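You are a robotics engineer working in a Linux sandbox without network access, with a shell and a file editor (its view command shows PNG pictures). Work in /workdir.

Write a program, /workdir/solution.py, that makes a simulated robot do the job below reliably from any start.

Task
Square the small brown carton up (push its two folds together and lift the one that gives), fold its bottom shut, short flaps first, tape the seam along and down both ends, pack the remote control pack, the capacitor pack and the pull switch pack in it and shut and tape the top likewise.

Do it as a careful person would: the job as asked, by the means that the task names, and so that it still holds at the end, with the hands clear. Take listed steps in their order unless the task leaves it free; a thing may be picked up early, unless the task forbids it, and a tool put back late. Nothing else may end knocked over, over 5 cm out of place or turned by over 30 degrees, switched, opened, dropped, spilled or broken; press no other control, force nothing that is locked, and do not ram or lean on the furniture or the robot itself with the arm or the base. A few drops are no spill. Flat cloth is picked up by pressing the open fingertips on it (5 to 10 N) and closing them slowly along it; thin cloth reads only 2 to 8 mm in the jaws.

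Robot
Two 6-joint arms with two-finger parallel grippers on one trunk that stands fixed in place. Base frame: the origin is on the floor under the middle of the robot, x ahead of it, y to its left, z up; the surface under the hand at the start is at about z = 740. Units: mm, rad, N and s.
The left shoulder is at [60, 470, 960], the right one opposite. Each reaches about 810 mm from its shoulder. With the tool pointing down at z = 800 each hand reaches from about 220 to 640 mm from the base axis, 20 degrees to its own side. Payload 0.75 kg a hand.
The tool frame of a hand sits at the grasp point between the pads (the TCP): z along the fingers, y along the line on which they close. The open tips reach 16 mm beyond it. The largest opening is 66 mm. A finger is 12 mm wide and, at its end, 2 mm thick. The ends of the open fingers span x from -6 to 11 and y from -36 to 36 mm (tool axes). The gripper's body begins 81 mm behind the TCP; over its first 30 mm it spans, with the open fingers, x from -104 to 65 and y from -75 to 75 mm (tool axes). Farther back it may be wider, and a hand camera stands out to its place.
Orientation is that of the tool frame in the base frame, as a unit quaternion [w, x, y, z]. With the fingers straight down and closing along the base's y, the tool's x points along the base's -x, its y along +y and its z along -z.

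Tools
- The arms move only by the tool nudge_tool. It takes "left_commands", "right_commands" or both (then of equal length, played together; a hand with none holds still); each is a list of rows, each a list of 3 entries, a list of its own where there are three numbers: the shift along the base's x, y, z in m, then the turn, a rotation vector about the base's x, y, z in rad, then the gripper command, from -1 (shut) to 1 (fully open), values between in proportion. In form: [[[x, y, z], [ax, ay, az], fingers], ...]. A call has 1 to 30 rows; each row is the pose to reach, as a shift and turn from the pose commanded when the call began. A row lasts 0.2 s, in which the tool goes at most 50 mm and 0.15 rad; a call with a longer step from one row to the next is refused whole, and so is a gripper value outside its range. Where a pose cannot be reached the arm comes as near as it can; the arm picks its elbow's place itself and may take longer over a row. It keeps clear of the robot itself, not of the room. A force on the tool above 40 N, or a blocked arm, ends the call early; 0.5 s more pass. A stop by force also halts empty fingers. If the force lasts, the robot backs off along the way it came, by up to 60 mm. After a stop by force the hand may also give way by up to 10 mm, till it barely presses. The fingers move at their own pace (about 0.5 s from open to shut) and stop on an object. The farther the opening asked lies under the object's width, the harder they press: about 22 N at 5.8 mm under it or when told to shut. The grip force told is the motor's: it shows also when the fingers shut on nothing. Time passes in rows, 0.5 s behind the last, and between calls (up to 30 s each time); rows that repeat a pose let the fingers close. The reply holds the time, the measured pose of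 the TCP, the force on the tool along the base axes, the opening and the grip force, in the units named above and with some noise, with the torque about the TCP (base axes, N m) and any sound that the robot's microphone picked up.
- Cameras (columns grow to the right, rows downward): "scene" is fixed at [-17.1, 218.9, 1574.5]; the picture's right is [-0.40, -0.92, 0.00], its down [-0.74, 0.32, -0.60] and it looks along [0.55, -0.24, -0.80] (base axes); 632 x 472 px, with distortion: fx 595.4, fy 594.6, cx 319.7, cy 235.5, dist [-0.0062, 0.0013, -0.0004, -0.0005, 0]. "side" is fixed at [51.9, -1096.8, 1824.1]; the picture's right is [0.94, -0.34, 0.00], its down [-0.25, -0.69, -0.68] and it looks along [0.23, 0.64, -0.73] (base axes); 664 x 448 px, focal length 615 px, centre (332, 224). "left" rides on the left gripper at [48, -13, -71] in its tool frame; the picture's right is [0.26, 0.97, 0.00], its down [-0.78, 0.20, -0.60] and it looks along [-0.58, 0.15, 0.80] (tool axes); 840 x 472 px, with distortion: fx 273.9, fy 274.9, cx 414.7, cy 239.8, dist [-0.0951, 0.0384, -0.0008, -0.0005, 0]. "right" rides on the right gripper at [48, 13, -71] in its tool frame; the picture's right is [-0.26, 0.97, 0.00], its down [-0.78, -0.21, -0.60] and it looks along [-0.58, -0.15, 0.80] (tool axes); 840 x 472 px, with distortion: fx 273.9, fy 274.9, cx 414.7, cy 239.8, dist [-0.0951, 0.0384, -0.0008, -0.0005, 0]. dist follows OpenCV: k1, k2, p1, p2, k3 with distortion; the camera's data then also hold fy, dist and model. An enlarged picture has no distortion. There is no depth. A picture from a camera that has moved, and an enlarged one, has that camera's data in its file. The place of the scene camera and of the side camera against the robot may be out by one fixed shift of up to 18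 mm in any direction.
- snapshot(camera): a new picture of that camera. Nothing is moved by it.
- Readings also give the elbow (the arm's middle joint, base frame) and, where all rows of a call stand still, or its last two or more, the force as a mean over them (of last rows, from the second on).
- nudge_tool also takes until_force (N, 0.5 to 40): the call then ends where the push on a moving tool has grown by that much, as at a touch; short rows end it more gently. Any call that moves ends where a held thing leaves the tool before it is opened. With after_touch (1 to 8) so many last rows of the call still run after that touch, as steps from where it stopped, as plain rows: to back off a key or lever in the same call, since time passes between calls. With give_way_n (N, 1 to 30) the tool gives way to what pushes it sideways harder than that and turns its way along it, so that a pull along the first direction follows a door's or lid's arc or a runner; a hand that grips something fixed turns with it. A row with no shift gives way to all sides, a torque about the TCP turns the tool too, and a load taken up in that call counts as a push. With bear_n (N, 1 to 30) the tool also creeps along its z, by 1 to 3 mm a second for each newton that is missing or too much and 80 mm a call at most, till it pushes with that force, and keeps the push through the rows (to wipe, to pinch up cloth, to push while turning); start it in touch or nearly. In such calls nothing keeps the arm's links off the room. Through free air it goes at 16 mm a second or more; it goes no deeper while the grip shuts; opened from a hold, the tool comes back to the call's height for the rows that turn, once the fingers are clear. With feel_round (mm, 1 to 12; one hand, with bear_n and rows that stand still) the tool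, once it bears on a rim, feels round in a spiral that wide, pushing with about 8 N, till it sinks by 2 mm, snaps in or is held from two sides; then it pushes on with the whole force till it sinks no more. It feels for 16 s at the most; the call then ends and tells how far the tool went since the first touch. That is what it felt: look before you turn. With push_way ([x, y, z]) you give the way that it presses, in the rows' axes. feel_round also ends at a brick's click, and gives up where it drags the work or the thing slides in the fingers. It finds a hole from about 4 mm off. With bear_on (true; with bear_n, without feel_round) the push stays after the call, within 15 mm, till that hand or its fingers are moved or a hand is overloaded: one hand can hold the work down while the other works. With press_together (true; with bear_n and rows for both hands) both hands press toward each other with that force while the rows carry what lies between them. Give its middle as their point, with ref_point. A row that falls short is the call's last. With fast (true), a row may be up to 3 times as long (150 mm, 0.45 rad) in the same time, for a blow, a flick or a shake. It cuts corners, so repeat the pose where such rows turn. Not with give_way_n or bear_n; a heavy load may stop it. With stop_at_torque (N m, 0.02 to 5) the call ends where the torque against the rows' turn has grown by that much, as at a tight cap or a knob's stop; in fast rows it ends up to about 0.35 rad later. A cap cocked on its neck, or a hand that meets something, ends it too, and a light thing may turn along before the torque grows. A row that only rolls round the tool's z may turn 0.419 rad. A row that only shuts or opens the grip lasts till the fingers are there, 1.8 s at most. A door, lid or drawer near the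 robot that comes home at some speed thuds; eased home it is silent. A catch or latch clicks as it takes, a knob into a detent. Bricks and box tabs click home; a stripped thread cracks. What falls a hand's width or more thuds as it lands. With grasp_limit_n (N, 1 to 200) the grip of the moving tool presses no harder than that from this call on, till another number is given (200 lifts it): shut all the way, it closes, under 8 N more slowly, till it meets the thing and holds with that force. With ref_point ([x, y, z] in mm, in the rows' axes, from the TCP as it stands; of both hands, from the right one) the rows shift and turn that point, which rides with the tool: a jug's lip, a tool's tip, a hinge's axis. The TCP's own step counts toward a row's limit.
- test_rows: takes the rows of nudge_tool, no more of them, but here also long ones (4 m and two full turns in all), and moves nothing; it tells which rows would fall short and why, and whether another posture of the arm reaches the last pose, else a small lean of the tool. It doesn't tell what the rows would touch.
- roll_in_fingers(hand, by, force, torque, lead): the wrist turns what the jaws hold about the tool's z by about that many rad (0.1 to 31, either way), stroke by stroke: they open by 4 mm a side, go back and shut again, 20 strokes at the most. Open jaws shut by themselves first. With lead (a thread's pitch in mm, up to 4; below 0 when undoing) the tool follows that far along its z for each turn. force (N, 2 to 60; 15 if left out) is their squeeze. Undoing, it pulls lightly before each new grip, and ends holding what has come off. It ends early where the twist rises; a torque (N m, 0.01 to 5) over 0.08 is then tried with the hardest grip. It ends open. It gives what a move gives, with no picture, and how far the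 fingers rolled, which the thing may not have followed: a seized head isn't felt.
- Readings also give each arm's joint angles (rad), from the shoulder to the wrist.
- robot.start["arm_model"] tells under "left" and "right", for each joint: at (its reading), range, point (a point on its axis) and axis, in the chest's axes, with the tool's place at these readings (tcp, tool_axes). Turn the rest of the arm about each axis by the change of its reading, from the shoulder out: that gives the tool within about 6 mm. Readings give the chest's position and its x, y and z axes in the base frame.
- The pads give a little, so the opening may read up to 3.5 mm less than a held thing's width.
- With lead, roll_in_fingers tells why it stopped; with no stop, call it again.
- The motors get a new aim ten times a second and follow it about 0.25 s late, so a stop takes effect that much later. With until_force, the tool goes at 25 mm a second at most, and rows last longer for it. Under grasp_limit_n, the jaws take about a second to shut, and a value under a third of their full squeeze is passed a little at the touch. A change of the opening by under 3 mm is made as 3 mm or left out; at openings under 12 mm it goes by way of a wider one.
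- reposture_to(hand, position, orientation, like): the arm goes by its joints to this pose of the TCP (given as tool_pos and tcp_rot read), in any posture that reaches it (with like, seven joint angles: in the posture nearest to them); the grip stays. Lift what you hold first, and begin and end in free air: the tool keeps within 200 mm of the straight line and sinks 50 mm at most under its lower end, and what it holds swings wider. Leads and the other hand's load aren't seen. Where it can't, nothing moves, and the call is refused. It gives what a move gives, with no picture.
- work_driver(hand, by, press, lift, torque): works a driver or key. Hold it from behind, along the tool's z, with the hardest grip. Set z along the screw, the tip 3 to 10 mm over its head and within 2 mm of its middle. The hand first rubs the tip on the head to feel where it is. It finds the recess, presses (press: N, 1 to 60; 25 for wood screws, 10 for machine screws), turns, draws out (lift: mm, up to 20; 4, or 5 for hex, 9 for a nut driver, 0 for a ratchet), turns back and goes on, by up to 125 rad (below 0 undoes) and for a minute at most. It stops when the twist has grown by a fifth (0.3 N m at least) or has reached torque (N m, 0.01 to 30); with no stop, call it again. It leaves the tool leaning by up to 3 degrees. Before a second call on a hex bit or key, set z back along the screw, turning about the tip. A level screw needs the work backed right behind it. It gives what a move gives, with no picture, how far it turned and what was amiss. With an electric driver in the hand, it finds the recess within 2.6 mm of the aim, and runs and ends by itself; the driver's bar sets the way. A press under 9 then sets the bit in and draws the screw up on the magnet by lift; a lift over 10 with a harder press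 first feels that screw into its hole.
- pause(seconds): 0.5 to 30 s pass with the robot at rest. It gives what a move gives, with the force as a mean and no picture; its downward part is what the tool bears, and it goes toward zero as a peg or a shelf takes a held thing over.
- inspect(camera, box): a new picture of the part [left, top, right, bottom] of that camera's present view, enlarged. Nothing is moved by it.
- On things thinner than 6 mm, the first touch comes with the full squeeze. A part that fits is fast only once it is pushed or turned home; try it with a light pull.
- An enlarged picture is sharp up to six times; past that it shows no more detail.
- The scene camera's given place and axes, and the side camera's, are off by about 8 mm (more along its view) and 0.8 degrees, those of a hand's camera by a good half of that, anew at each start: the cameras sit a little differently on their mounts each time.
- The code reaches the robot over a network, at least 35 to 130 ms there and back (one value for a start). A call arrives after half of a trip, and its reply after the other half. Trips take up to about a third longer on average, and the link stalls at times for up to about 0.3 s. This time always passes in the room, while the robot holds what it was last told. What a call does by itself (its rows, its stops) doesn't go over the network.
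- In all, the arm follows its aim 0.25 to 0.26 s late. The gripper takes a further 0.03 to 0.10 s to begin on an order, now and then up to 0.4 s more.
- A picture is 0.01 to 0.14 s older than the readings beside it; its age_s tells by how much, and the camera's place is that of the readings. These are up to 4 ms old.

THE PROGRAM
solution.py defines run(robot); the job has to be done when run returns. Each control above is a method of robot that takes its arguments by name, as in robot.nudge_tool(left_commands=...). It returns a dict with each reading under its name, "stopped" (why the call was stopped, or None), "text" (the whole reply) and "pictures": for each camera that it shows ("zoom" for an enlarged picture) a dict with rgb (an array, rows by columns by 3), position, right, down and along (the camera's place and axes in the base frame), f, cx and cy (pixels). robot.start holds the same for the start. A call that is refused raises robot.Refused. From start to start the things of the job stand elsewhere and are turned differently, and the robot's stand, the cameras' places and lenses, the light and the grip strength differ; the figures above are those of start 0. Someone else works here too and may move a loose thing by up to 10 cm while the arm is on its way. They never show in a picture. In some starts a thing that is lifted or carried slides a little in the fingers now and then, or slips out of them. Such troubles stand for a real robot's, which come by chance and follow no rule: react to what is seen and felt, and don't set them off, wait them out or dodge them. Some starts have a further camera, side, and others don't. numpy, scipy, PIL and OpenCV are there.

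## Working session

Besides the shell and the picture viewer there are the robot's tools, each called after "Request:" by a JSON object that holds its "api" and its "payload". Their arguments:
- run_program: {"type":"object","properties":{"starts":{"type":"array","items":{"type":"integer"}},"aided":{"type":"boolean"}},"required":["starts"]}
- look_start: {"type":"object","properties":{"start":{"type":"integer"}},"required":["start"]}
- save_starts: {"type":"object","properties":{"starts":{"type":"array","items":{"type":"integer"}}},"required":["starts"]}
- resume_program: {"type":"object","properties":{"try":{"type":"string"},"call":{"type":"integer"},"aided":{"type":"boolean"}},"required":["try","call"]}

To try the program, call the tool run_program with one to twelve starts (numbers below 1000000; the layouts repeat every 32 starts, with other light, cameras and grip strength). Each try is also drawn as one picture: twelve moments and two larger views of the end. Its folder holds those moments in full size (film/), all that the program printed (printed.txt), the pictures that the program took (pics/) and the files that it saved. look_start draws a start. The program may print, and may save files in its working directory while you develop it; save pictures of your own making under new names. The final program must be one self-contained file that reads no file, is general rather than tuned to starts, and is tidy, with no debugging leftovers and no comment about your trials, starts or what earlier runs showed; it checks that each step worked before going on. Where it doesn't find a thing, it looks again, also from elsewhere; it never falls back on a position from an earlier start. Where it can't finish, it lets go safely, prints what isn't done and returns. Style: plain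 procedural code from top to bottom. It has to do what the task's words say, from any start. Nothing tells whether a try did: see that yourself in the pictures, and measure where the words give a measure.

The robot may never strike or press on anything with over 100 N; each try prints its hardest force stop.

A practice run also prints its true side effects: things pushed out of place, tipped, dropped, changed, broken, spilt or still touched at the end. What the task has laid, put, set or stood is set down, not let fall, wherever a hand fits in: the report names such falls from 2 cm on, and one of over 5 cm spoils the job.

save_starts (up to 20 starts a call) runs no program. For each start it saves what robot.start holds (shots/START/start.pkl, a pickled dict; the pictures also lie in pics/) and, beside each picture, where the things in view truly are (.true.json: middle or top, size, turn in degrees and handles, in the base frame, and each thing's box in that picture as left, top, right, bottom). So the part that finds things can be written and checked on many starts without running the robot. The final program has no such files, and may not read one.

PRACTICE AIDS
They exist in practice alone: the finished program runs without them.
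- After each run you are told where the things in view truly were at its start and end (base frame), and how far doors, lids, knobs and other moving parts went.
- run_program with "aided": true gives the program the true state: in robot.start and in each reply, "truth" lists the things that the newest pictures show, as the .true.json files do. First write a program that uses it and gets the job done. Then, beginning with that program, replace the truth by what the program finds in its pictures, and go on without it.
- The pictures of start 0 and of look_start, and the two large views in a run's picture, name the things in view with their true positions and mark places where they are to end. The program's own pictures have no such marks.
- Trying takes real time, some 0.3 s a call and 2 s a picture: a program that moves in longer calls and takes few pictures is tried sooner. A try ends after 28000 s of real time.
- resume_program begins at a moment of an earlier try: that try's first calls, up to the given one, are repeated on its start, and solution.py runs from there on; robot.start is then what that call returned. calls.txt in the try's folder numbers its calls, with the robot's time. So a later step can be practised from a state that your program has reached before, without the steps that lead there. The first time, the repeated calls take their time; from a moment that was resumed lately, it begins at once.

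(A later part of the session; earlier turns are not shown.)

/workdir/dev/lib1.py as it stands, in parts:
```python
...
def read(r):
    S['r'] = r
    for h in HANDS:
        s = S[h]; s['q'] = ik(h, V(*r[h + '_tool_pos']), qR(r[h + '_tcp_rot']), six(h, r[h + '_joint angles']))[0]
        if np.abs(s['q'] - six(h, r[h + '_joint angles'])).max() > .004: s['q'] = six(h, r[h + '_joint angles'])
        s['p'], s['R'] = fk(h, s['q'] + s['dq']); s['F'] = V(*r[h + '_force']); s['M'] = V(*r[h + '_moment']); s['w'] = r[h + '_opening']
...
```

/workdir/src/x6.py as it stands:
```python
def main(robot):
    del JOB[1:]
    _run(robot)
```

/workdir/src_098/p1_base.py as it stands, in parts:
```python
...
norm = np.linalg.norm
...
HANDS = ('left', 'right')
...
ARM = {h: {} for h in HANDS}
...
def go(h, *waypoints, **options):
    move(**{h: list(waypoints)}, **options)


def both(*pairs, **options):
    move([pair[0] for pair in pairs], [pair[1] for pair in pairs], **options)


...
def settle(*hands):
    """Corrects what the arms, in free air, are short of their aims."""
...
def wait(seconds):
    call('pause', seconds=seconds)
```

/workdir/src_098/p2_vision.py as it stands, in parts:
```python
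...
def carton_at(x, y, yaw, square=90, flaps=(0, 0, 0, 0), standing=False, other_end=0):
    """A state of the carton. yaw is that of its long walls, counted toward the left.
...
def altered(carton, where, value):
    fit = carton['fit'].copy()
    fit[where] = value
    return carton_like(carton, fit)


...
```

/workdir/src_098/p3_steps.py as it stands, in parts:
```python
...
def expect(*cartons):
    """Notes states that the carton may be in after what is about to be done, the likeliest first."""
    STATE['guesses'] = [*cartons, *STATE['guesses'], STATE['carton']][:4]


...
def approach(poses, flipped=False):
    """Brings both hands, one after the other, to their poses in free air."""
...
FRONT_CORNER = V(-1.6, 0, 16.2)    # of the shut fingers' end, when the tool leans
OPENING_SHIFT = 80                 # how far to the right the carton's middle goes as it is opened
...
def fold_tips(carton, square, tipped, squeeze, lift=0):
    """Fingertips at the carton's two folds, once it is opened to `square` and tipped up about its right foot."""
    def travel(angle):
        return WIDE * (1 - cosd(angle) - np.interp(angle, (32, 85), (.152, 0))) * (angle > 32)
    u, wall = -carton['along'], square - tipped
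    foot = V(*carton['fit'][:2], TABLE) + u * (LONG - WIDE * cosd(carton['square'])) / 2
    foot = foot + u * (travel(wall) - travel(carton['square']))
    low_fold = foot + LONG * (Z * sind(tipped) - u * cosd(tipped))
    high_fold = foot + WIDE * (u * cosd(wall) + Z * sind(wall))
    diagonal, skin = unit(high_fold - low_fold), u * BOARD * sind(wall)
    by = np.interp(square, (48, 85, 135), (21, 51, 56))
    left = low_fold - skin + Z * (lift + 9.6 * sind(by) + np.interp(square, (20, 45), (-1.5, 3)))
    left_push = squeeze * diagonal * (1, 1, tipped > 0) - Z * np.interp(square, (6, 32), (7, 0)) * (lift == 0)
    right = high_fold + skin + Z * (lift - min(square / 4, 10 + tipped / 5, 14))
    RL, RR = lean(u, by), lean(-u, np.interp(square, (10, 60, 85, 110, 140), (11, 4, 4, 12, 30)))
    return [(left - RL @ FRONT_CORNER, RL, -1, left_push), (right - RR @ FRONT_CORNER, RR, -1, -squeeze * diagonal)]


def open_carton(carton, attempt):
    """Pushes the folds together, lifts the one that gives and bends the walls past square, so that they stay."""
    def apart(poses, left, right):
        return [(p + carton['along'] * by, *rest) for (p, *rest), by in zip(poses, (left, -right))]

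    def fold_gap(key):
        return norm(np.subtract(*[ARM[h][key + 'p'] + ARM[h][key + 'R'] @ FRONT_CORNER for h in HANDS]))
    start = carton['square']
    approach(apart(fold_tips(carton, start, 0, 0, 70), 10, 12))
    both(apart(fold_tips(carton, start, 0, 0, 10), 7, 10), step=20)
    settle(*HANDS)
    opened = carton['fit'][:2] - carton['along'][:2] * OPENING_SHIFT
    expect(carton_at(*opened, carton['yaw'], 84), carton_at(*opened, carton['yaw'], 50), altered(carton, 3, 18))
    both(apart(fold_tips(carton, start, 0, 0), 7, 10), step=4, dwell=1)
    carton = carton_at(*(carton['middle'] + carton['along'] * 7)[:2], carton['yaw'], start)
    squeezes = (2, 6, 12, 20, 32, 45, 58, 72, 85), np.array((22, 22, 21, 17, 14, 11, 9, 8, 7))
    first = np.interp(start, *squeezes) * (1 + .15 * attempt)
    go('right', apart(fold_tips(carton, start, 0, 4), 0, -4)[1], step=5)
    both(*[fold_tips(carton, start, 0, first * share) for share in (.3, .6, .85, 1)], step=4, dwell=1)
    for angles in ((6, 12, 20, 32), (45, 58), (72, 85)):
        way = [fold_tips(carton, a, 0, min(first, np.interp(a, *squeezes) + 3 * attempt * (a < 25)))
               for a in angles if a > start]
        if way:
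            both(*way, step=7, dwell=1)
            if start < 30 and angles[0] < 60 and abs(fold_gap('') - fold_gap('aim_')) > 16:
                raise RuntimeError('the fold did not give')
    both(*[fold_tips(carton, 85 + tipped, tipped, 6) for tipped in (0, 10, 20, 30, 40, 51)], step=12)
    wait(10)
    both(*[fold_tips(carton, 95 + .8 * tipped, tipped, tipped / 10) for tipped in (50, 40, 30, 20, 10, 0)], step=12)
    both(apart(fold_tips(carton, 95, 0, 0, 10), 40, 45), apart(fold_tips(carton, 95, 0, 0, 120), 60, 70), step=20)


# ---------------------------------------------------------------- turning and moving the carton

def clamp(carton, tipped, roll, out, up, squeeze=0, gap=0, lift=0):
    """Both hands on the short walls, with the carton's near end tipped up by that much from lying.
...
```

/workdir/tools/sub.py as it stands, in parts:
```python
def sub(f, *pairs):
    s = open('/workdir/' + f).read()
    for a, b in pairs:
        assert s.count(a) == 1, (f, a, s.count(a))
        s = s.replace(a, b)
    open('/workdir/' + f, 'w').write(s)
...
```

```bash
cd /workdir; cat > /tmp/e.py <<'E'
exec(open('/workdir/tools/sub.py').read())
s=open('src/p3_steps.py').read()
a=s.index('def open_carton'); b=s.index('# ---------------------------------------------------------------- turning and moving')
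new='''def open_carton(carton, attempt):
    """Pushes the folds together, lifts the one that gives and bends the walls past square, so that they stay."""
    def tips(square, squeeze, tipped=0, lift=0, left=0, right=0):
        lower = np.interp(square, (6, 20), (2 * min(attempt, 3), 0))
        gaps = carton['along'] * left, -carton['along'] * right - Z * lower
        return [(p + gap, *rest) for (p, *rest), gap in zip(fold_tips(carton, square, tipped, squeeze, lift), gaps)]

    def fold_gap(key):
        return norm(np.subtract(*[ARM[h][key + 'p'] + ARM[h][key + 'R'] @ FRONT_CORNER for h in HANDS]))
    start = carton['square']
    approach(tips(start, 0, lift=70, left=10, right=12))
    both(tips(start, 0, lift=12, left=7, right=10), step=20)
    settle(*HANDS)
    opened = carton['fit'][:2] - carton['along'][:2] * OPENING_SHIFT
    expect(carton_at(*opened, carton['yaw'], 84), carton_at(*opened, carton['yaw'], 50), altered(carton, 3, 18))
    both(tips(start, 0, left=7, right=10), step=4, dwell=1)
    settle('right')
    carton = carton_at(*(carton['middle'] + carton['along'] * 7)[:2], carton['yaw'], start)
    squeezes = (2, 6, 12, 20, 32, 45, 58, 72, 85), np.array((22, 22, 21, 17, 14, 11, 9, 8, 7))
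    first = np.interp(start, *squeezes) * (1 + .1 * attempt)
    go('right', tips(start, 4, right=-4)[1], step=5)
    both(*[tips(start, first * share) for share in (.3, .6, .85, 1)], step=4, dwell=1)
    for angles in ((6, 12, 20, 32), (45, 58), (72, 85)):
        way = [tips(a, min(first, np.interp(a, *squeezes) + 3 * attempt * (a < 25))) for a in angles if a > start]
        if way:
            both(*way, step=7, dwell=1)
            if start < 30 and angles[0] < 60 and abs(fold_gap('') - fold_gap('aim_')) > 16:
                raise RuntimeError('the fold did not give')
    both(*[tips(85 + tipped, 6, tipped) for tipped in (0, 10, 20, 30, 40, 51)], step=12)
    wait(10)
    both(*[tips(95 + .8 * tipped, tipped / 10, tipped) for tipped in (50, 40, 30, 20, 10, 0)], step=12)
    both(tips(95, 0, lift=10, left=40, right=45), tips(95, 0, lift=120, left=60, right=70), step=20)


'''
open('src/p3_steps.py','w').write(s[:a]+new+s[b:])
sub('src/p3_steps.py',("right = high_fold + skin + Z * (lift - min(square / 4, 10 + tipped / 5, 14))","right = high_fold + skin + Z * (lift - np.clip(square / 4, 3.5, min(10 + tipped / 5, 14)))"))
E
python3 /tmp/e.py; tools/b.sh src/dev1.py src/x6.py; grep -n "^def fit_pack" -B75 -A45 src/p2_vision.py
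```

```text
ok
403-    def rim(view, shape):
404-        pieces = outline(view, shape, length)
405-        return tuple(part[pieces[2]] for part in pieces)
406-
407-    def model(x, view=None):
408-        return thing_at(name, (*x, *place[3:]))
409-    x = V(*place[:3])
410-    for span, swing_by, step in searches:
411-        x += search(views, model(x), V(*x[:2], TABLE), COLOURS[name], span, swing_by, step)
412-    x, met, _ = refine(views, model, x, V(5, 5, 5), COLOURS[name], reaches, rim, loose)
413-    return V(*x, *place[3:]), met
414-
415-
416-def fit_gun(views, guess, span, swing_by):
417-    """Where the gun lies on its plate, sought that far round a guess; None if the views do not show it so."""
418-    searches = (span, swing_by, 10), (min(span, 42), 14, 7), (12, 8, 4)
419-    place, met = fit_outline(GUN, views, (*guess[:3], 0, 0), searches, (5, 3), 22)
420-    return place if met > .42 else None
421-
422-
423-def gun_tones(view):
424-    """How much, from -1 to 1, each pixel speaks for each of the gun's colours; those of known things do not."""
425-    def beyond(colour, level, gain):
426-        image = feature(view, colour)
427-        return np.nan_to_num(np.tanh(gain * (image - np.nanmedian(image[::16, ::16]) - level)))
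428-    red = beyond(V(1, -1.5, .5), .38, 8)
429-    tones = np.array([0 * red, red, .55 * np.minimum(beyond(V(1, -1, 0), .13, 15), -red), .35 * beyond(Z - X, .08, 8)])
430-    packs = [(thing_at(name, place), RED) for name, place in STATE['things'].items() if name == RED_PACK]
431-    for shape, colour in [(STATE['carton']['shape'], TAPE), *packs]:
432-        for middle, axes, half in zip(*shape):
433-            paint(tones[colour], view, middle + CORNERS * (half + 6) @ axes.T, 0)
434-    return tones
435-
436-
437-def fit_fallen_gun(views, guess, span):
438-    """The gun's place, however it rests or leans, that far round a guess; None if the views do not show it."""
439-    def merit(place):
440-        middle, axes = gun_frame(place)
441-        total = 0
442-        for view, tone in zip(views, tones):
443-            painted = np.zeros(tone.shape[1:], np.uint8)
444-            for points, _, colour in sorted(GUN_PARTS, key=lambda p: -norm(middle + axes @ p[1] - view['position'])):
445-                paint(painted, view, middle + points @ axes.T, colour)
446-            at = np.flatnonzero(painted > 0)
447-            total += tone.reshape(4, -1)[painted.ravel()[at], at].sum()
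448-        return total / len(views) / 3000
449-
450-    def climbed(place, steps, trials):
451-        free = len(steps)
452-        options = dict(initial_simplex=place[:free] + np.vstack([np.zeros(free), np.diag(steps)]), maxfev=trials)
453-        best = minimize(lambda x: -merit((*x, *place[free:])), place[:free], method='Nelder-Mead', options=options)
454-        return -best.fun, V(*best.x, *place[free:])
455-
456-    def shown(marks, place, shifts):
457-        middle, axes = gun_frame(place)
458-        points, images = middle + marks[0] @ axes.T + shifts[:, None], marks[1]
459-        return np.nan_to_num([sample(image, project(view, points)) for view, image in zip(views, images)]).mean((0, 2))
460-    tones, shifts, fits = [gun_tones(view) for view in views], grid(*[np.arange(-span, span + 1, 10)] * 2, [0]), []
461-    handle = grid(range(-145, -40, 20), [-16.5], [0]), [tone[RED] for tone in tones]
462-    head = np.c_[(5, 35, 65, 35, 120), (9, 42, 9, -20, -30), [0] * 5], [tone[RED:].max(0) for tone in tones]
463-    for rest in GUN_RESTS:
464-        places = [(*guess[:2], yaw, *rest) for yaw in range(0, 360, 9)]
465-        scores = np.array([shown(handle, place, shifts) + shown(head, place, shifts) for place in places])
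466-        for _ in range(2):
467-            turned, at = np.unravel_index(scores.argmax(), scores.shape)
468-            fits.append(climbed(V(*guess[:2] + shifts[at, :2], 9 * turned, *rest), (20, 20, 10), 50))
469-            scores[np.arange(turned - 9, turned + 10) % 40] = -np.inf
470-    fits = sorted(fits, key=lambda fit: -fit[0])[:3]
471-    fits = [climbed(place, (6, 6, 3), 40) for _, place in fits]
472-    leaning = [climbed(climbed(place, (15, 15, 8, 15, 15), 120)[1], (6, 6, 3, 6, 6), 80) for _, place in fits]
473-    fits += [(.88 * value, place) for value, place in leaning if -35 < place[4] < 65]
474-    best, place = max(fits, key=lambda fit: fit[0])
475-    return place if best > .35 and shown(handle, place, O[None])[0] > .2 else None
476-
477-
478:def fit_pack(name, views, guess, span, sides):
479-    """Where a pack lies, sought at a guess and at the spots of its colour that far round it; None if not shown."""
480-    def merit(fit):
481-        place, met = fit
482-        doubt = .15 * (place[3] != guess[3]) + norm(place[:2] - guess[:2]) / (span + 70) / 10 + (place[0] > FARTHEST)
483-        return met * min(standing_out(views, name, place) / .15, 1) - doubt
484-    spots = coloured_spots(views, name, V(*guess[:2], TABLE + PACKS[name][2] - 8), (span + 70, span + 70))
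485-    searches = (PACKS[name][0] / 2, 90, 6), (14, 14, 4), (4, 6, 2)
486-    starts = [((*spot[:2], guess[2], side), searches) for spot in spots[spots[:, 0] < FARTHEST][:3] for side in sides]
487-    starts += [(guess, searches[1:]), (guess, ())]
488-    reaches = (9, 5, 3) if len(views) == 1 else (5, 3)
489-    best = max((fit_outline(name, views, *start, reaches, 14, .4) for start in starts), key=merit)
490-    return best[0] if merit(best) > .3 else None
491-
492-
493-def shows_pack(view, carton, name):
494-    """Whether the pack's colour shows inside the open carton, which stands across before the robot."""
495-    return len(coloured_spots([view], name, carton['middle'] - Z * 12, (64, 100))) > 0
496-
497-
498-def taped_points(views, carton, points):
499-    """At which of these points of the shut carton's middle line a view shows the tape."""
500-    across = points[:, None] + V(-6, 6, -54, 54)[:, None] * carton['across']
501-    tones = np.array([sample(feature(view, BROWN), project(view, across)) for view in views])
502-    return np.any(tones[..., :2].min(2) - np.fmin(tones[..., 2], tones[..., 3]) > .25, 0)
503-
504-
505-def table_edge(views):
506-    """The x at which the table begins, before the robot; its edge may run a little aslant."""
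507-    lines, ys = grid(np.arange(120, 330, 3), np.linspace(-.12, .12, 13)), np.linspace(-300, 300, 13)
508-    points = (lines[:, :1] + lines[:, 1:] * ys)[..., None] * X + ys[:, None] * Y + TABLE * Z
509-    light = np.array([[sample(feature(view, LIGHT), project(view, points + X * d)) for view in views] for d in (-3, 3)])
510-    x, slant = lines[np.nansum(np.tanh(light[1] - light[0]), (0, 2)).argmax()]
511-    return x + 150 * abs(slant)
512-
513-
514-# ---------------------------------------------------------------- calibration
515-# The cameras sit loosely and the joints read falsely by some degrees. The open fingers show where a
516-# hand camera sits; the flat carton, seen from several sides, shows the joints' offsets.
517-
518-OFFSET_SPREAD = np.radians([.8, .4, .5, 2, 1, 2])
519-
520-
521-def finger_outline(view, shape):
522-    """The straight outer, inner and end edges of the open fingers, as pieces in tool axes."""
523-    outer, inner = np.linspace(3, 35, 6)[:, None], np.linspace(4, 50, 7)[:, None]
```

Request:
{"api": "run_program", "payload": {"starts": [136,2], "aided": true}}

```text
start 136: the program ran to its end; ended at 161 s after 83 calls; force stops 0; side effects: none; picture: runs/100_start136/film.png
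truly, at the start (base frame, mm): small brown carton middle [417.0, 63.0, 742.0], turned -98.0 degrees; remote control pack middle [571.0, -67.0, 755.0], turned -87.0 degrees; small brown carton inside top [373.0, 69.0, 818.0], turned -98.0 degrees; capacitor pack middle [565.0, -237.0, 759.0], turned -79.0 degrees; pull switch pack middle [446.0, -290.0, 757.0], turned -82.0 degrees; small brown carton right wall middle [391.0, -120.0, 744.0], turned to 2.0 degrees (shut 90.0, open 0.0); small brown carton back wall middle [396.0, -85.0, 751.0], turned to 178.0 degrees (shut 90.0, open 0.0); small brown carton right bottom flap middle [307.0, -108.0, 744.0], turned to -0.0 degrees (shut 90.0, open 0.0); small brown carton right top flap middle [476.0, -131.0, 744.0], turned to -0.0 degrees (shut 90.0, open 0.0); small brown carton back bottom flap middle [308.0, -73.0, 751.0], turned to 0.0 degrees (shut 90.0, open 0.0); small brown carton back top flap middle [484.0, -97.0, 751.0], turned to 0.0 degrees (shut 90.0, open 0.0); small brown carton left bottom flap middle [337.0, 110.0, 748.0], turned to 0.0 degrees (shut 90.0, open 0.0); small brown carton front bottom flap middle [329.0, 76.0, 742.0], turned to 0.0 degrees (shut 90.0, open 0.0); small brown carton left wall middle [421.0, 98.0, 748.0], turned to 2.0 degrees (shut 90.0, open 0.0); small brown carton left top flap middle [506.0, 87.0, 748.0], turned to 0.0 degrees (shut 90.0, open 0.0); small brown carton front top flap middle [505.0, 51.0, 742.0], turned to 0.0 degrees (shut 90.0, open 0.0)
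truly, at the end (base frame, mm): small brown carton middle [330.0, -16.0, 742.0], turned -92.0 degrees; remote control pack middle [571.0, -67.0, 755.0], turned -87.0 degrees; small brown carton inside top [285.0, -14.0, 818.0], turned -92.0 degrees; capacitor pack middle [565.0, -237.0, 759.0], turned -79.0 degrees; pull switch pack middle [446.0, -290.0, 757.0], turned -82.0 degrees; small brown carton right wall middle [325.0, -142.0, 817.0], turned to 78.5 degrees (shut 90.0, open 0.0); red tape gun middle [424.0, 331.0, 769.0], turned 0.0 degrees; small brown carton right top flap middle [410.0, -145.0, 817.0], turned to -0.0 degrees (shut 90.0, open 0.0); small brown carton right bottom flap middle [241.0, -140.0, 817.0], turned to -0.0 degrees (shut 90.0, open 0.0); small brown carton back wall middle [329.0, -46.0, 892.0], turned to 101.5 degrees (shut 90.0, open 0.0); small brown carton back top flap middle [417.0, -49.0, 892.0], turned to 0.0 degrees (shut 90.0, open 0.0); small brown carton back bottom flap middle [240.0, -43.0, 892.0], turned to 0.0 degrees (shut 90.0, open 0.0); small brown carton left wall middle [333.0, 81.0, 818.0], turned to 78.5 degrees (shut 90.0, open 0.0); small brown carton left top flap middle [418.0, 78.0, 818.0], turned to 0.0 degrees (shut 90.0, open 0.0); small brown carton left bottom flap middle [248.0, 84.0, 818.0], turned to 0.0 degrees (shut 90.0, open 0.0); small brown carton front top flap middle [418.0, -19.0, 742.0], turned to 0.0 degrees (shut 90.0, open 0.0)
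truly, parts that move: small brown carton right wall turns from 90 (shut) to 0 (open) degrees: 2 at the start, 2 to 135 on the way, 78.5 at the end; small brown carton back wall turns from 90 (shut) to 0 (open) degrees: 178 at the start, 45 to 178 on the way, 101.5 at the end; small brown carton right bottom flap turns from 90 (shut) to 0 (open) degrees: -0 at the start, -0 to -0 on the way, -0 at the end; small brown carton right top flap turns from 90 (shut) to 0 (open) degrees: -0 at the start, -0 to -0 on the way, -0 at the end; small brown carton back bottom flap turns from 90 (shut) to 0 (open) degrees: 0 at the start, 0 to 0 on the way, 0 at the end; small brown carton back top flap turns from 90 (shut) to 0 (open) degrees: 0 at the start, 0 to 0 on the way, 0 at the end; small brown carton left bottom flap turns from 90 (shut) to 0 (open) degrees: 0 at the start, 0 to 0 on the way, 0 at the end; small brown carton front bottom flap turns from 90 (shut) to 0 (open) degrees: 0 at the start, 0 to 0 on the way, 0 at the end

start 2: the program ran to its end; ended at 156 s after 82 calls; force stops 0; side effects: none; picture: runs/100_start2/film.png
truly, at the start (base frame, mm): remote control pack middle [560.0, -170.0, 755.0], turned -112.0 degrees; small brown carton inside top [349.0, 31.0, 818.0], turned -92.0 degrees; capacitor pack middle [584.0, -300.0, 759.0], turned -99.0 degrees; pull switch pack middle [496.0, -300.0, 757.0], turned -83.0 degrees; small brown carton left bottom flap middle [310.0, 68.0, 748.0], turned to 0.0 degrees (shut 90.0, open 0.0); small brown carton left wall middle [395.0, 64.0, 748.0], turned to 2.0 degrees (shut 90.0, open 0.0); small brown carton front bottom flap middle [304.0, 33.0, 742.0], turned to 0.0 degrees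 (shut 90.0, open 0.0); small brown carton left top flap middle [480.0, 61.0, 748.0], turned to 0.0 degrees (shut 90.0, open 0.0); small brown carton front top flap middle [482.0, 26.0, 742.0], turned to 0.0 degrees (shut 90.0, open 0.0); small brown carton back bottom flap middle [298.0, -117.0, 751.0], turned to 0.0 degrees (shut 90.0, open 0.0); small brown carton back wall middle [387.0, -120.0, 751.0], turned to 178.0 degrees (shut 90.0, open 0.0); small brown carton right wall middle [385.0, -156.0, 744.0], turned to 2.0 degrees (shut 90.0, open 0.0); small brown carton right bottom flap middle [300.0, -152.0, 744.0], turned to -0.0 degrees (shut 90.0, open 0.0); small brown carton right top flap middle [470.0, -159.0, 744.0], turned to -0.0 degrees (shut 90.0, open 0.0); small brown carton back top flap middle [475.0, -124.0, 751.0], turned to 0.0 degrees (shut 90.0, open 0.0); red tape gun middle [404.0, 278.0, 769.0], turned 25.0 degrees
truly, at the end (base frame, mm): remote control pack middle [560.0, -170.0, 755.0], turned -112.0 degrees; small brown carton inside top [302.0, -110.0, 818.0], turned -89.0 degrees; capacitor pack middle [584.0, -300.0, 759.0], turned -99.0 degrees; pull switch pack middle [496.0, -300.0, 757.0], turned -83.0 degrees; small brown carton right wall middle [348.0, -218.0, 819.0], turned to 92.1 degrees (shut 90.0, open 0.0); small brown carton right bottom flap middle [263.0, -220.0, 819.0], turned to 0.2 degrees (shut 90.0, open 0.0); small brown carton back wall middle [346.0, -104.0, 895.0], turned to 87.9 degrees (shut 90.0, open 0.0); small brown carton right top flap middle [433.0, -217.0, 819.0], turned to -0.0 degrees (shut 90.0, open 0.0); small brown carton back bottom flap middle [257.0, -105.0, 895.0], turned to 0.0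 degrees (shut 90.0, open 0.0); red tape gun middle [404.0, 278.0, 769.0], turned 25.0 degrees; small brown carton back top flap middle [435.0, -102.0, 895.0], turned to 0.0 degrees (shut 90.0, open 0.0); small brown carton front bottom flap middle [257.0, -111.0, 742.0], turned to 0.3 degrees (shut 90.0, open 0.0); small brown carton front top flap middle [435.0, -108.0, 742.0], turned to 0.1 degrees (shut 90.0, open 0.0); small brown carton left wall middle [344.0, 5.0, 819.0], turned to 92.1 degrees (shut 90.0, open 0.0); small brown carton left top flap middle [429.0, 7.0, 819.0], turned to 0.0 degrees (shut 90.0, open 0.0); small brown carton left bottom flap middle [259.0, 4.0, 819.0], turned to 0.0 degrees (shut 90.0, open 0.0)
truly, parts that move: small brown carton left bottom flap turns from 90 (shut) to 0 (open) degrees: 0 at the start, 0 to 0 on the way, 0 at the end; small brown carton left wall turns from 90 (shut) to 0 (open) degrees: 2 at the start, 2 to 135 on the way, 92.1 at the end; small brown carton front bottom flap turns from 90 (shut) to 0 (open) degrees: 0 at the start, 0 to 0.3 on the way, 0.3 at the end; small brown carton left top flap turns from 90 (shut) to 0 (open) degrees: 0 at the start, 0 to 0 on the way, 0 at the end; small brown carton front top flap turns from 90 (shut) to 0 (open) degrees: 0 at the start, 0 to 0.1 on the way, 0.1 at the end; small brown carton back bottom flap turns from 90 (shut) to 0 (open) degrees: 0 at the start, 0 to 0 on the way, 0 at the end; small brown carton back wall turns from 90 (shut) to 0 (open) degrees: 178 at the start, 45 to 178 on the way, 87.9 at the end; small brown carton right wall turns from 90 (shut) to 0 (open) degrees: 2 at the start, 2 to 135 on the way, 92.1 at the end
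```

```bash
cd /workdir; for r in 100_start136 100_start2; do cat runs/$r/log.txt;  grep 'open_carton' runs/$r/trace.txt | sed -n 5,13p | cut -c1-150; done; for r in $(ls -d runs/09[1-7]_*); do [ -f $r/log.txt ] && echo "$r $(grep '^    carton' $r/log.txt | awk '{print $5}' | tr '\n' ' ')"; done | cut -c1-170
```

```text
survey [405 -9 82] gauge [-1.6 1.5 0.2] edge 186.0 [0 1 1 0] [0 0 0 0] [-1 -1 -3 0] [-1 -2 -2 0]
01 slide_flat call 43 t 71 [310 60 90]
    carton [316 58 90 3 -1 1 5 -9] m0.86
02 open_carton call 58 t 100 0
    carton [327 -28 89 81 -2 4 0 0] m0.78
END call 83 t 161 real 156
63 109 open_carton+11 l[311 257 767] F[1 0 3] w0 r[316 -142 773] F[2 0 2] w0 c[318 57 90 2 0 0 0 0] z746
64 110 open_carton+12 l[315 258 767] F[-4 2 1] w0 r[318 -141 774] F[-2 -2 2] w0 c[318 57 90 2 0 0 0 0] z746
65 111 open_carton+15 l[315 258 759] F[-3 3 20] w0 r[319 -140 763] F[-2 -2 2] w0 c[318 57 90 2 0 0 0 0] z746
66 112 open_carton+16 r[318 -141 761] F[0 1 2] w0 c[318 57 90 2 0 0 0 0] z746
67 114 open_carton+20 r[323 -125 762] F[-4 -12 5] w0 c[318 68 90 2 0 0 0 0] z746
68 115 open_carton+21 l[318 259 760] F[-1 23 2] w0 r[324 -125 762] F[1 -21 -3] w0 c[319 67 91 2 0 0 0 0] z746
69 119 open_carton+25 l[316 261 759] F[3 10 -4] w0 r[322 -106 828] F[0 -13 0] w0 c[319 77 91 30 0 0 0 0] z779
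70 121 open_carton+25 l[320 210 760] F[-3 13 2] w0 r[324 -115 878] F[0 -10 4] w0 c[322 45 91 55 0 0 0 0] z806
71 125 open_carton+25 l[321 134 760] F[-1 9 2] w0 r[320 -122 907] F[4 0 13] w0 c[321 2 90 86 0 0 0 0] z822
survey [390 -46 88] gauge [-0.3 -0.0 0.9] edge 189.0 [-2 0 0 0] [0 1 -1 0] [4 2 1 0] [3 -1 -2 0]
01 slide_flat call 43 t 69 [350 -30 90]
    carton [354 -30 91 2 0 3 -2 0] m0.93
02 open_carton call 58 t 96 0
    carton [344 -106 92 93 -3 2 0 3] m0.92
END call 82 t 156 real 149
63 105 open_carton+11 l[350 170 767] F[-1 1 3] w0 r[356 -232 769] F[1 1 3] w0 c[356 -31 91 2 0 0 0 0] z746
64 106 open_carton+12 l[352 168 768] F[-3 3 2] w0 r[358 -230 769] F[-4 -2 1] w0 c[356 -31 91 2 0 0 0 0] z746
65 108 open_carton+15 l[352 169 759] F[0 2 19] w0 r[357 -229 758] F[-5 -4 10] w0 c[356 -31 91 2 0 0 0 0] z746
66 109 open_carton+20 r[358 -215 758] F[-8 -15 12] w0 c[355 -23 91 2 0 0 0 0] z746
67 111 open_carton+21 l[353 169 760] F[-5 25 1] w0 r[361 -214 758] F[-2 -25 -2] w0 c[357 -23 91 2 0 0 0 0] z747
68 114 open_carton+25 l[353 170 760] F[6 8 -4] w0 r[361 -193 829] F[-1 -14 2] w0 c[357 -12 91 32 0 0 0 0] z782
69 117 open_carton+25 l[359 119 761] F[-4 13 2] w0 r[360 -202 878] F[-1 -8 3] w0 c[360 -43 90 58 0 0 0 0] z808
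70 120 open_carton+25 l[354 38 762] F[-3 7 3] w0 r[354 -208 899] F[3 2 4] w0 c[355 -87 89 92 0 0 0 0] z824
71 125 open_carton+28 l[356 -40 933] F[-4 10 2] w0 r[356 -219 889] F[5 -2 -2] w0 c[347 -132 92 125 0 0 0 0] z908
runs/091_start50 2 91 89 90 89 89 89 89 89 89 89 89 89 90 89 90 89 91 91 91 91 91 91 91 89 90 91 91 91 91 
runs/091_start53 3 79 88 87 88 89 89 90 90 91 91 91 91 91 91 89 91 93 91 91 91 91 91 91 91 91 91 91 91 91 
runs/091_start54 2 78 90 89 87 90 89 90 89 90 90 90 90 90 90 90 90 91 91 91 91 91 
runs/091_start74 2 79 91 89 89 89 90 90 90 90 90 90 90 90 90 90 90 90 90 90 91 90 91 91 91 91 91 91 91 89 90 91 90 91 90 
runs/091_start80 2 78 92 89 88 88 90 90 91 90 90 90 90 90 90 90 90 89 91 92 91 
runs/091_start87 2 80 88 87 87 90 90 90 
runs/092_start32 2 80 90 88 89 89 90 91 91 92 91 92 92 92 92 89 91 91 91 
runs/092_start34 2 79 90 90 89 90 89 91 90 91 91 91 90 90 90 90 89 90 91 90 91 91 91 91 91 91 
runs/092_start37 2 9 92 89 89 90 90 90 90 91 91 92 91 91 91 91 91 89 90 91 91 
runs/092_start38 2 80 90 90 87 87 88 89 89 88 88 
runs/092_start50 2 76 93 90 89 89 89 90 91 90 91 91 91 91 91 90 90 89 90 91 91 91 91 
runs/092_start53 3 79 91 88 89 90 90 90 90 91 91 90 90 90 90 89 90 92 91 91 91 
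runs/093_start38 2 79 89 87 87 89 90 90 90 90 90 90 90 90 90 90 90 91 91 91 90 
runs/093_start43 2 80 90 89 87 90 89 89 89 91 91 91 91 91 91 91 90 92 92 91 
runs/093_start46 2 79 85 89 87 89 90 88 89 90 90 90 90 90 90 90 89 91 91 91 
runs/093_start47 3 80 90 91 87 91 91 91 92 91 91 90 91 91 90 89 90 91 90 
runs/093_start49 2 80 91 90 88 90 90 90 90 90 90 90 90 90 90 90 90 91 91 
runs/093_start51 2 79 91 88 86 90 90 89 91 90 90 90 90 90 90 90 90 90 90 90 
runs/095_start101 3 83 91 91 87 90 90 90 89 89 90 90 89 89 89 89 89 90 91 91 
runs/095_start103 3 79 91 89 88 90 90 90 91 92 92 92 91 92 92 91 91 91 91 
runs/095_start110 3 80 88 90 87 91 90 90 90 89 91 89 92 92 91 92 92 91 91 90 92 91 91 
runs/095_start98 2 77 93 90 88 88 90 90 89 89 89 89 89 
runs/096_start10 3 80 91 89 88 90 90 89 88 89 90 89 89 88 88 88 88 88 88 89 90 89 91 90 89 89 89 90 89 89 89 89 89 
runs/096_start13 2 79 91 91 87 89 91 89 89 89 89 89 89 89 89 89 89 89 89 89 89 89 89 89 89 89 89 89 89 89 89 
runs/096_start2 2 78 93 90 88 88 90 89 89 90 89 89 90 89 89 89 90 89 
runs/096_start21 3 81 89 89 89 90 89 89 91 89 90 90 89 90 90 90 90 90 90 
runs/097_start10 2 80 91 89 87 89 90 90 90 90 90 89 89 89 88 89 88 88 88 88 88 88 88 88 88 
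runs/097_start13 2 80 91 91 89 90 91 
runs/097_start2 2 79 91 88 89 90 89 89 89 89 89 89 89 89 89 89 88 89 89 89 89 88 89 89 89 89 89 
runs/097_start21 3 79 89 90 88 90 91 91 90 
```

```bash
cd /workdir; grep -n "^def thing_at" -B45 -A22 src/p2_vision.py; grep -n "^def coloured_spots" -A26 src/p2_vision.py;  grep -n "^def standing_out" -A14 src/p2_vision.py; grep -n "^def fit_outline" -A4 src/p2_vision.py; cat runs/098_start135/printed.txt | cut -c1-200
```

```text
321-
322-GUN, RED_PACK = 'tape gun', 'pull switch pack'
323-PACKS = {'remote control pack': V(125, 50, 30), 'capacitor pack': V(75, 52, 38), 'pull switch pack': V(85, 46, 34)}
324-COLOURS = {'remote control pack': V(-.6, .5, .1), 'capacitor pack': V(.1, .4, -.5),
325-           'pull switch pack': V(.6, -.75, .15), GUN: V(.6, -.35, -.25)}
326-PACK_TONE = .1       # by which a pack's colour stands out at the least
327-FARTHEST = 740       # the x beyond which no hand gets to a pack
328-
329-
330-def blocks(*parts):
331-    """A shape from (middle, turn about z, half sizes) of each block."""
332-    middles, turns, halves = zip(*parts)
333-    return np.array(middles, float), np.array([rz(by) for by in turns]), np.array(halves, float)
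334-
335-
336-def disc(x, y, radius, *heights):
337-    return np.array([V(x, y, z) + heading(by) * radius for z in heights for by in range(0, 360, 20)])
338-
339-
340-GUN_HANDLE = ((-88, -16.5, 0), 0, (65, 10, 15))
341-GUN_BULK = blocks(GUN_HANDLE, ((112, -34, 0), 0, (42, 29, 29)),
342-                  *[((35, 9, 0), by, (54, 23, 29)) for by in range(0, 180, 45)])
343-HANDLE_AND_ROLL = blocks(GUN_HANDLE, *[((35, 9, 0), by, (53.3, 14.3, 24)) for by in range(0, 180, 30)])
344-RED, TAPE, STEEL = 1, 2, 3
345-# Handle, roll, both ends of its core, the tape down to the roller, and the side plate:
346-# the points that span each, a point that tells which hides which, and its colour.
347-GUN_PARTS = [(grid((-153, -23), (-26.5, -6.5), (-15, 15)), V(-88, -16.5, 0), RED),
348-             (disc(35, 9, 54, -24, 24), V(35, 9, 0), TAPE),
349-             (disc(35, 9, 37, 26), V(35, 9, 26), RED), (disc(35, 9, 37, -24), V(35, 9, -24), RED),
350-             (np.vstack([grid([86], [25], (-24, 24)), disc(139.5, -47.5, 12, -24, 24)]), V(110, -15, 0), TAPE),
351-             (np.c_[[(-38, 25), (68, 25), (148, -46), (141, -55), (-38, -31)], [-29] * 5], V(35, 9, -29), STEEL)]
352-GUN_HULL = np.vstack([points for points, _, _ in GUN_PARTS])
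353-# How it can rest (roll, pitch): on its plate, as it should, with the plate on top, and three ways on edge.
354-GUN_RESTS = [(0, 0), (178, -3), (-90, 49), (-90, -20), (90, -6)]
355-
356-
357-def size_of(name, place):
358-    return PACKS[name][[0, 2, 1]] if place[3] else PACKS[name]
359-
360-
361-def gun_frame(place):
362-    axes = rz(place[2]) @ ry(place[4]) @ turn(X, place[3])
363-    return V(*place[:2], TABLE - (GUN_HULL @ axes[2]).min()), axes
364-
365-
366:def thing_at(name, place, whole=False):
367-    """The shape on the table of a pack at (x, y, yaw, whether on its side) or the gun at (x, y, yaw, roll, pitch)."""
368-    if name == GUN:
369-        middle, axes = gun_frame(place)
370-        return moved(GUN_BULK if whole else HANDLE_AND_ROLL, axes, O, middle)
371-    half = size_of(name, place) / 2
372-    return blocks((V(*place[:2], TABLE + half[2]), place[2], half))
373-
374-
375-def coloured_spots(views, name, middle, span):
376-    """The spots within `span` (x, y) of a point at which most views show a pack's colour, the strongest first."""
377-    axes = [np.arange(-half, half + 1, 4) for half in span]
378-    points = middle + grid(*axes, [0])
379-    tones = np.array([sample(feature(view, COLOURS[name]), project(view, points)) for view in views])
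380-    count = np.isfinite(tones).sum(0)
381-    tones = np.sort(tones - np.median(np.r_[0, tones[np.isfinite(tones)]]), 0)[(count - 1) // 2, range(len(points))]
382-    tones = np.where(count >= min(2, len(views)), tones, 0).reshape(len(axes[0]), -1)
383-    tones = cv2.GaussianBlur(tones, (0, 0), 3.5, borderType=cv2.BORDER_CONSTANT)
384-    peaks = np.flatnonzero((tones > PACK_TONE) & (tones == cv2.dilate(tones, np.ones((15, 15), np.uint8))))
385-    return points[peaks[np.argsort(-tones.ravel()[peaks])]]
386-
387-
388-def standing_out(views, name, place):
375:def coloured_spots(views, name, middle, span):
376-    """The spots within `span` (x, y) of a point at which most views show a pack's colour, the strongest first."""
377-    axes = [np.arange(-half, half + 1, 4) for half in span]
378-    points = middle + grid(*axes, [0])
379-    tones = np.array([sample(feature(view, COLOURS[name]), project(view, points)) for view in views])
380-    count = np.isfinite(tones).sum(0)
381-    tones = np.sort(tones - np.median(np.r_[0, tones[np.isfinite(tones)]]), 0)[(count - 1) // 2, range(len(points))]
382-    tones = np.where(count >= min(2, len(views)), tones, 0).reshape(len(axes[0]), -1)
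383-    tones = cv2.GaussianBlur(tones, (0, 0), 3.5, borderType=cv2.BORDER_CONSTANT)
384-    peaks = np.flatnonzero((tones > PACK_TONE) & (tones == cv2.dilate(tones, np.ones((15, 15), np.uint8))))
385-    return points[peaks[np.argsort(-tones.ravel()[peaks])]]
386-
387-
388-def standing_out(views, name, place):
389-    """By how much more of its colour most views show on a pack at that place than round it."""
390-    middle, axes, half = (part[0] for part in thing_at(name, place))
391-    inside = grid(*[(-.8, -.3, .3, .8)] * 3) * half
392-    around = np.array([heading(by) * (half + 25) - Z * half for by in range(0, 360, 10)])
393-    steps = []
394-    for view in views:
395-        on, off = (sample(feature(view, COLOURS[name]), project(view, middle + at @ axes.T)) for at in (inside, around))
396-        if np.isfinite(on).mean() > .6 and np.isfinite(off).any():
397-            steps.append(np.nanpercentile(on, 85) - np.nanmedian(off))
398-    return sorted(steps)[(len(steps) - 1) // 2] if steps else 0
399-
400-
401-def fit_outline(name, views, place, searches, reaches, length, loose=0):
388:def standing_out(views, name, place):
389-    """By how much more of its colour most views show on a pack at that place than round it."""
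390-    middle, axes, half = (part[0] for part in thing_at(name, place))
391-    inside = grid(*[(-.8, -.3, .3, .8)] * 3) * half
392-    around = np.array([heading(by) * (half + 25) - Z * half for by in range(0, 360, 10)])
393-    steps = []
394-    for view in views:
395-        on, off = (sample(feature(view, COLOURS[name]), project(view, middle + at @ axes.T)) for at in (inside, around))
396-        if np.isfinite(on).mean() > .6 and np.isfinite(off).any():
397-            steps.append(np.nanpercentile(on, 85) - np.nanmedian(off))
398-    return sorted(steps)[(len(steps) - 1) // 2] if steps else 0
399-
400-
401-def fit_outline(name, views, place, searches, reaches, length, loose=0):
402-    """The place of a thing after searches (span, swing, step) round it, and the share of its outline that is met."""
401:def fit_outline(name, views, place, searches, reaches, length, loose=0):
402-    """The place of a thing after searches (span, swing, step) round it, and the share of its outline that is met."""
403-    def rim(view, shape):
404-        pieces = outline(view, shape, length)
405-        return tuple(part[pieces[2]] for part in pieces)
While trying to pack the capacitor pack: an arm was stopped: stopped in row 6 (right hand): the held thing left the tool; the commanded pose is now the measured one
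While trying to pack the capacitor pack: the right arm cannot reach [ 553. -233.  950.]
While trying to pack the capacitor pack: the right arm cannot reach [ 551. -230.  950.]
While trying to pack the capacitor pack: the right arm cannot reach [ 551. -230.  950.]
While trying to pack the capacitor pack: the right arm cannot reach [ 551. -230.  950.]
While trying to pack the capacitor pack: the right arm cannot reach [ 551. -230.  950.]
While trying to pack the capacitor pack: the right arm cannot reach [ 551. -230.  950.]
While trying to pack the capacitor pack: the right arm cannot reach [ 551. -230.  950.]
While trying to pack the capacitor pack: the right arm cannot reach [ 551. -230.  950.]
Stopped: could not pack the capacitor pack. Not done: pack the three packs, shut and tape its top.
```

```bash
cd /workdir; grep -n -i "left the tool" runs/098_start135/calls.txt | cut -c1-250; grep -c "" runs/098_start135/calls.txt; n=$(grep -n -i -m1 "left the tool" runs/098_start135/calls.txt | cut -d: -f1); sed -n "$((n-12)),$((n+14))p" runs/098_start135/calls.txt | cut -c1-200; grep -l "pack.*left the tool" runs/*/log.txt runs/*/printed.txt 2>/dev/null
```

```text
511
runs/069_start11/log.txt
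runs/077_start25/log.txt
runs/087_start41/log.txt
runs/087_start44/log.txt
runs/091_start74/log.txt
runs/093_start43/log.txt
runs/094_start119/printed.txt
runs/098_start135/printed.txt
Usage: sed [OPTION]... {script-only-if-no-other-script} [input-file]...

  -n, --quiet, --silent
                 suppress automatic printing of pattern space
      --debug
                 annotate program execution
  -e script, --expression=script
                 add the script to the commands to be executed
  -f script-file, --file=script-file
                 add the contents of script-file to the commands to be executed
  --follow-symlinks
                 follow symlinks when processing in place
  -i[SUFFIX], --in-place[=SUFFIX]
                 edit files in place (makes backup if SUFFIX supplied)
  -l N, --line-length=N
                 specify the desired line-wrap length for the 'l' command
  --posix
                 disable all GNU extensions.
  -E, -r, --regexp-extended
                 use extended regular expressions in the script
                 (for portability use POSIX -E).
  -s, --separate
                 consider files as separate rather than as a single,
                 continuous long stream.
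      --sandbox
                 operate in sandbox mode (disable e/r/w commands).
  -u, --unbuffered
                 load minimal amounts of data from the input files and flush
                 the output buffers more often
  -z, --null-data
                 separate lines by NUL characters
      --help     display this help and exit
      --version  output version information and exit

If no -e, --expression, -f, or --file option is given, then the first
non-option argument is taken as the sed script to interpret.  All
remaining arguments are names of input files; if no input files are
specified, then the standard input is read.

GNU sed home page: <https://www.gnu.org/software/sed/>.
General help using GNU software: <https://www.gnu.org/gethelp/>.
```

```bash
cd /workdir; grep -v snapshot runs/098_start135/calls.txt | tail -150 | head -40 | tr '\n' '|' | cut -c1-2500; echo; for r in 069_start11 077_start25 087_start41 087_start44 091_start74 093_start43; do echo $r; grep -B3 -A5 "pack.*left the tool" runs/$r/log.txt | cut -c1-130 | head -14; done
```

```text
319 606.1 s nudge_tool|320 608.7 s reposture_to|322 609.7 s nudge_tool|323 611.9 s reposture_to|325 619.8 s reposture_to|326 621.6 s nudge_tool|327 622.3 s nudge_tool|329 623.6 s nudge_tool|330 624.3 s nudge_tool|331 625.5 s nudge_tool|332 626.2 s nudge_tool|333 628.2 s nudge_tool|334 629.7 s nudge_tool|335 634.9 s nudge_tool|336 635.8 s nudge_tool|337 637.8 s nudge_tool|338 639.2 s nudge_tool|339 641.5 s nudge_tool|340 642.3 s nudge_tool|341 644.2 s reposture_to|343 645.0 s reposture_to|345 647.5 s reposture_to|347 651.0 s reposture_to|348 652.7 s nudge_tool|349 653.5 s nudge_tool|351 654.6 s nudge_tool|352 655.3 s nudge_tool|353 656.5 s nudge_tool|354 657.2 s nudge_tool|355 658.0 s nudge_tool|356 660.1 s nudge_tool|357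 661.7 s nudge_tool|358 663.9 s nudge_tool|359 664.7 s reposture_to|360 665.5 s reposture_to|361 666.2 s reposture_to|362 666.9 s reposture_to|363 668.5 s nudge_tool|364 669.5 s nudge_tool|365 671.0 s nudge_tool|

069_start11
    carton [326, 10, 90, 90, -79, 0, -77, 1] True 90 | off [0, 0, 0, 0, 0, 0, 0, 0] dz 0 [90, 90, 90, 90]
15 pack call 260 t 524 remote control pack
   STOP 269 stopped in row 3 (left hand): the held thing left the tool; the commanded pose is now the measured o
While trying to pack the remote control pack: an arm was stopped: stopped in row 3 (left hand): the held thing left the tool; the 
16 back_off call 271 t 541
Stopped: the left arm cannot reach [ 593.  156. 1036.]. Not done: pack the three packs, shut and tape its top.
17 back_off call 274 t 544
Traceback (most recent call last):
  File "solution.py", line 1359, in work_till
077_start25
18 pack call 325 t 649 capacitor pack
   STOP 334 stopped in row 5 (right hand): the held thing left the tool; the commanded pose is now the measured 
   STOP 335 stopped (right hand): the held thing left the tool; the commanded pose is now the measured one
While trying to pack the capacitor pack: an arm was stopped: stopped in row 5 (right hand): the held thing left the tool; the comm
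19 back_off call 336 t 665
    carton [307 8 91 90 -78 -3 -71 -3] m0.90
    in carton False [-250 -260 -33]
    in carton False [-250 -260 -33]
20 pack call 355 t 687 capacitor pack
087_start41
    in carton True [56 33 -26]
17 pack call 320 t 624 pull switch pack
   STOP 329 stopped in row 5 (right hand): the held thing left the tool; the commanded pose is now the measured 
While trying to pack the pull switch pack: an arm was stopped: stopped in row 5 (right hand): the held thing left the tool; the co
18 back_off call 331 t 640
    carton [298 7 88 90 -77 -2 -74 -4] m0.91
    in carton False [-209 -190 -35]
    in carton False [-209 -190 -35]
19 pack call 350 t 661 pull switch pack
087_start44
    carton [299 10 89 91 -77 -2 -71 -2] m0.91
15 pack call 275 t 541 remote control pack
   STOP 286 stopped in row 7 (right hand): the held thing left the tool; the commanded pose is now the measured 
While trying to pack the remote control pack: an arm was stopped: stopped in row 7 (right hand): the held thing left the tool; the
16 back_off call 288 t 562
    carton [299 11 89 91 -78 -3 -72 -3] m0.91
    in carton False [-95 -236 -37]
    in carton False [-95 -236 -37]
17 pack call 307 t 582 remote control pack
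091_start74
    in carton True [-24 -25 -30]
40 pack call 696 t 1267 capacitor pack
   STOP 705 stopped in row 5 (right hand): the held thing left the tool; the commanded pose is now the measured 
While trying to pack the capacitor pack: an arm was stopped: stopped in row 5 (right hand): the held thing left the tool; the comm
41 back_off call 707 t 1282
    carton [305 12 89 91 -76 -3 -73 -3] m0.90
    in carton False [-149 -259 -33]
    in carton False [-149 -259 -33]
42 pack call 726 t 1303 capacitor pack
093_start43
    in carton True [-25 -27 -30]
16 pack call 301 t 590 capacitor pack
   STOP 311 stopped in row 5 (right hand): the held thing left the tool; the commanded pose is now the measured 
While trying to pack the capacitor pack: an arm was stopped: stopped in row 5 (right hand): the held thing left the tool; the comm
17 back_off call 313 t 606
    carton [335 11 88 91 -77 -3 -74 -3] m0.94
    in carton False [-139 -274 -33]
    in carton False [-139 -274 -33]
18 pack call 332 t 628 capacitor pack
```

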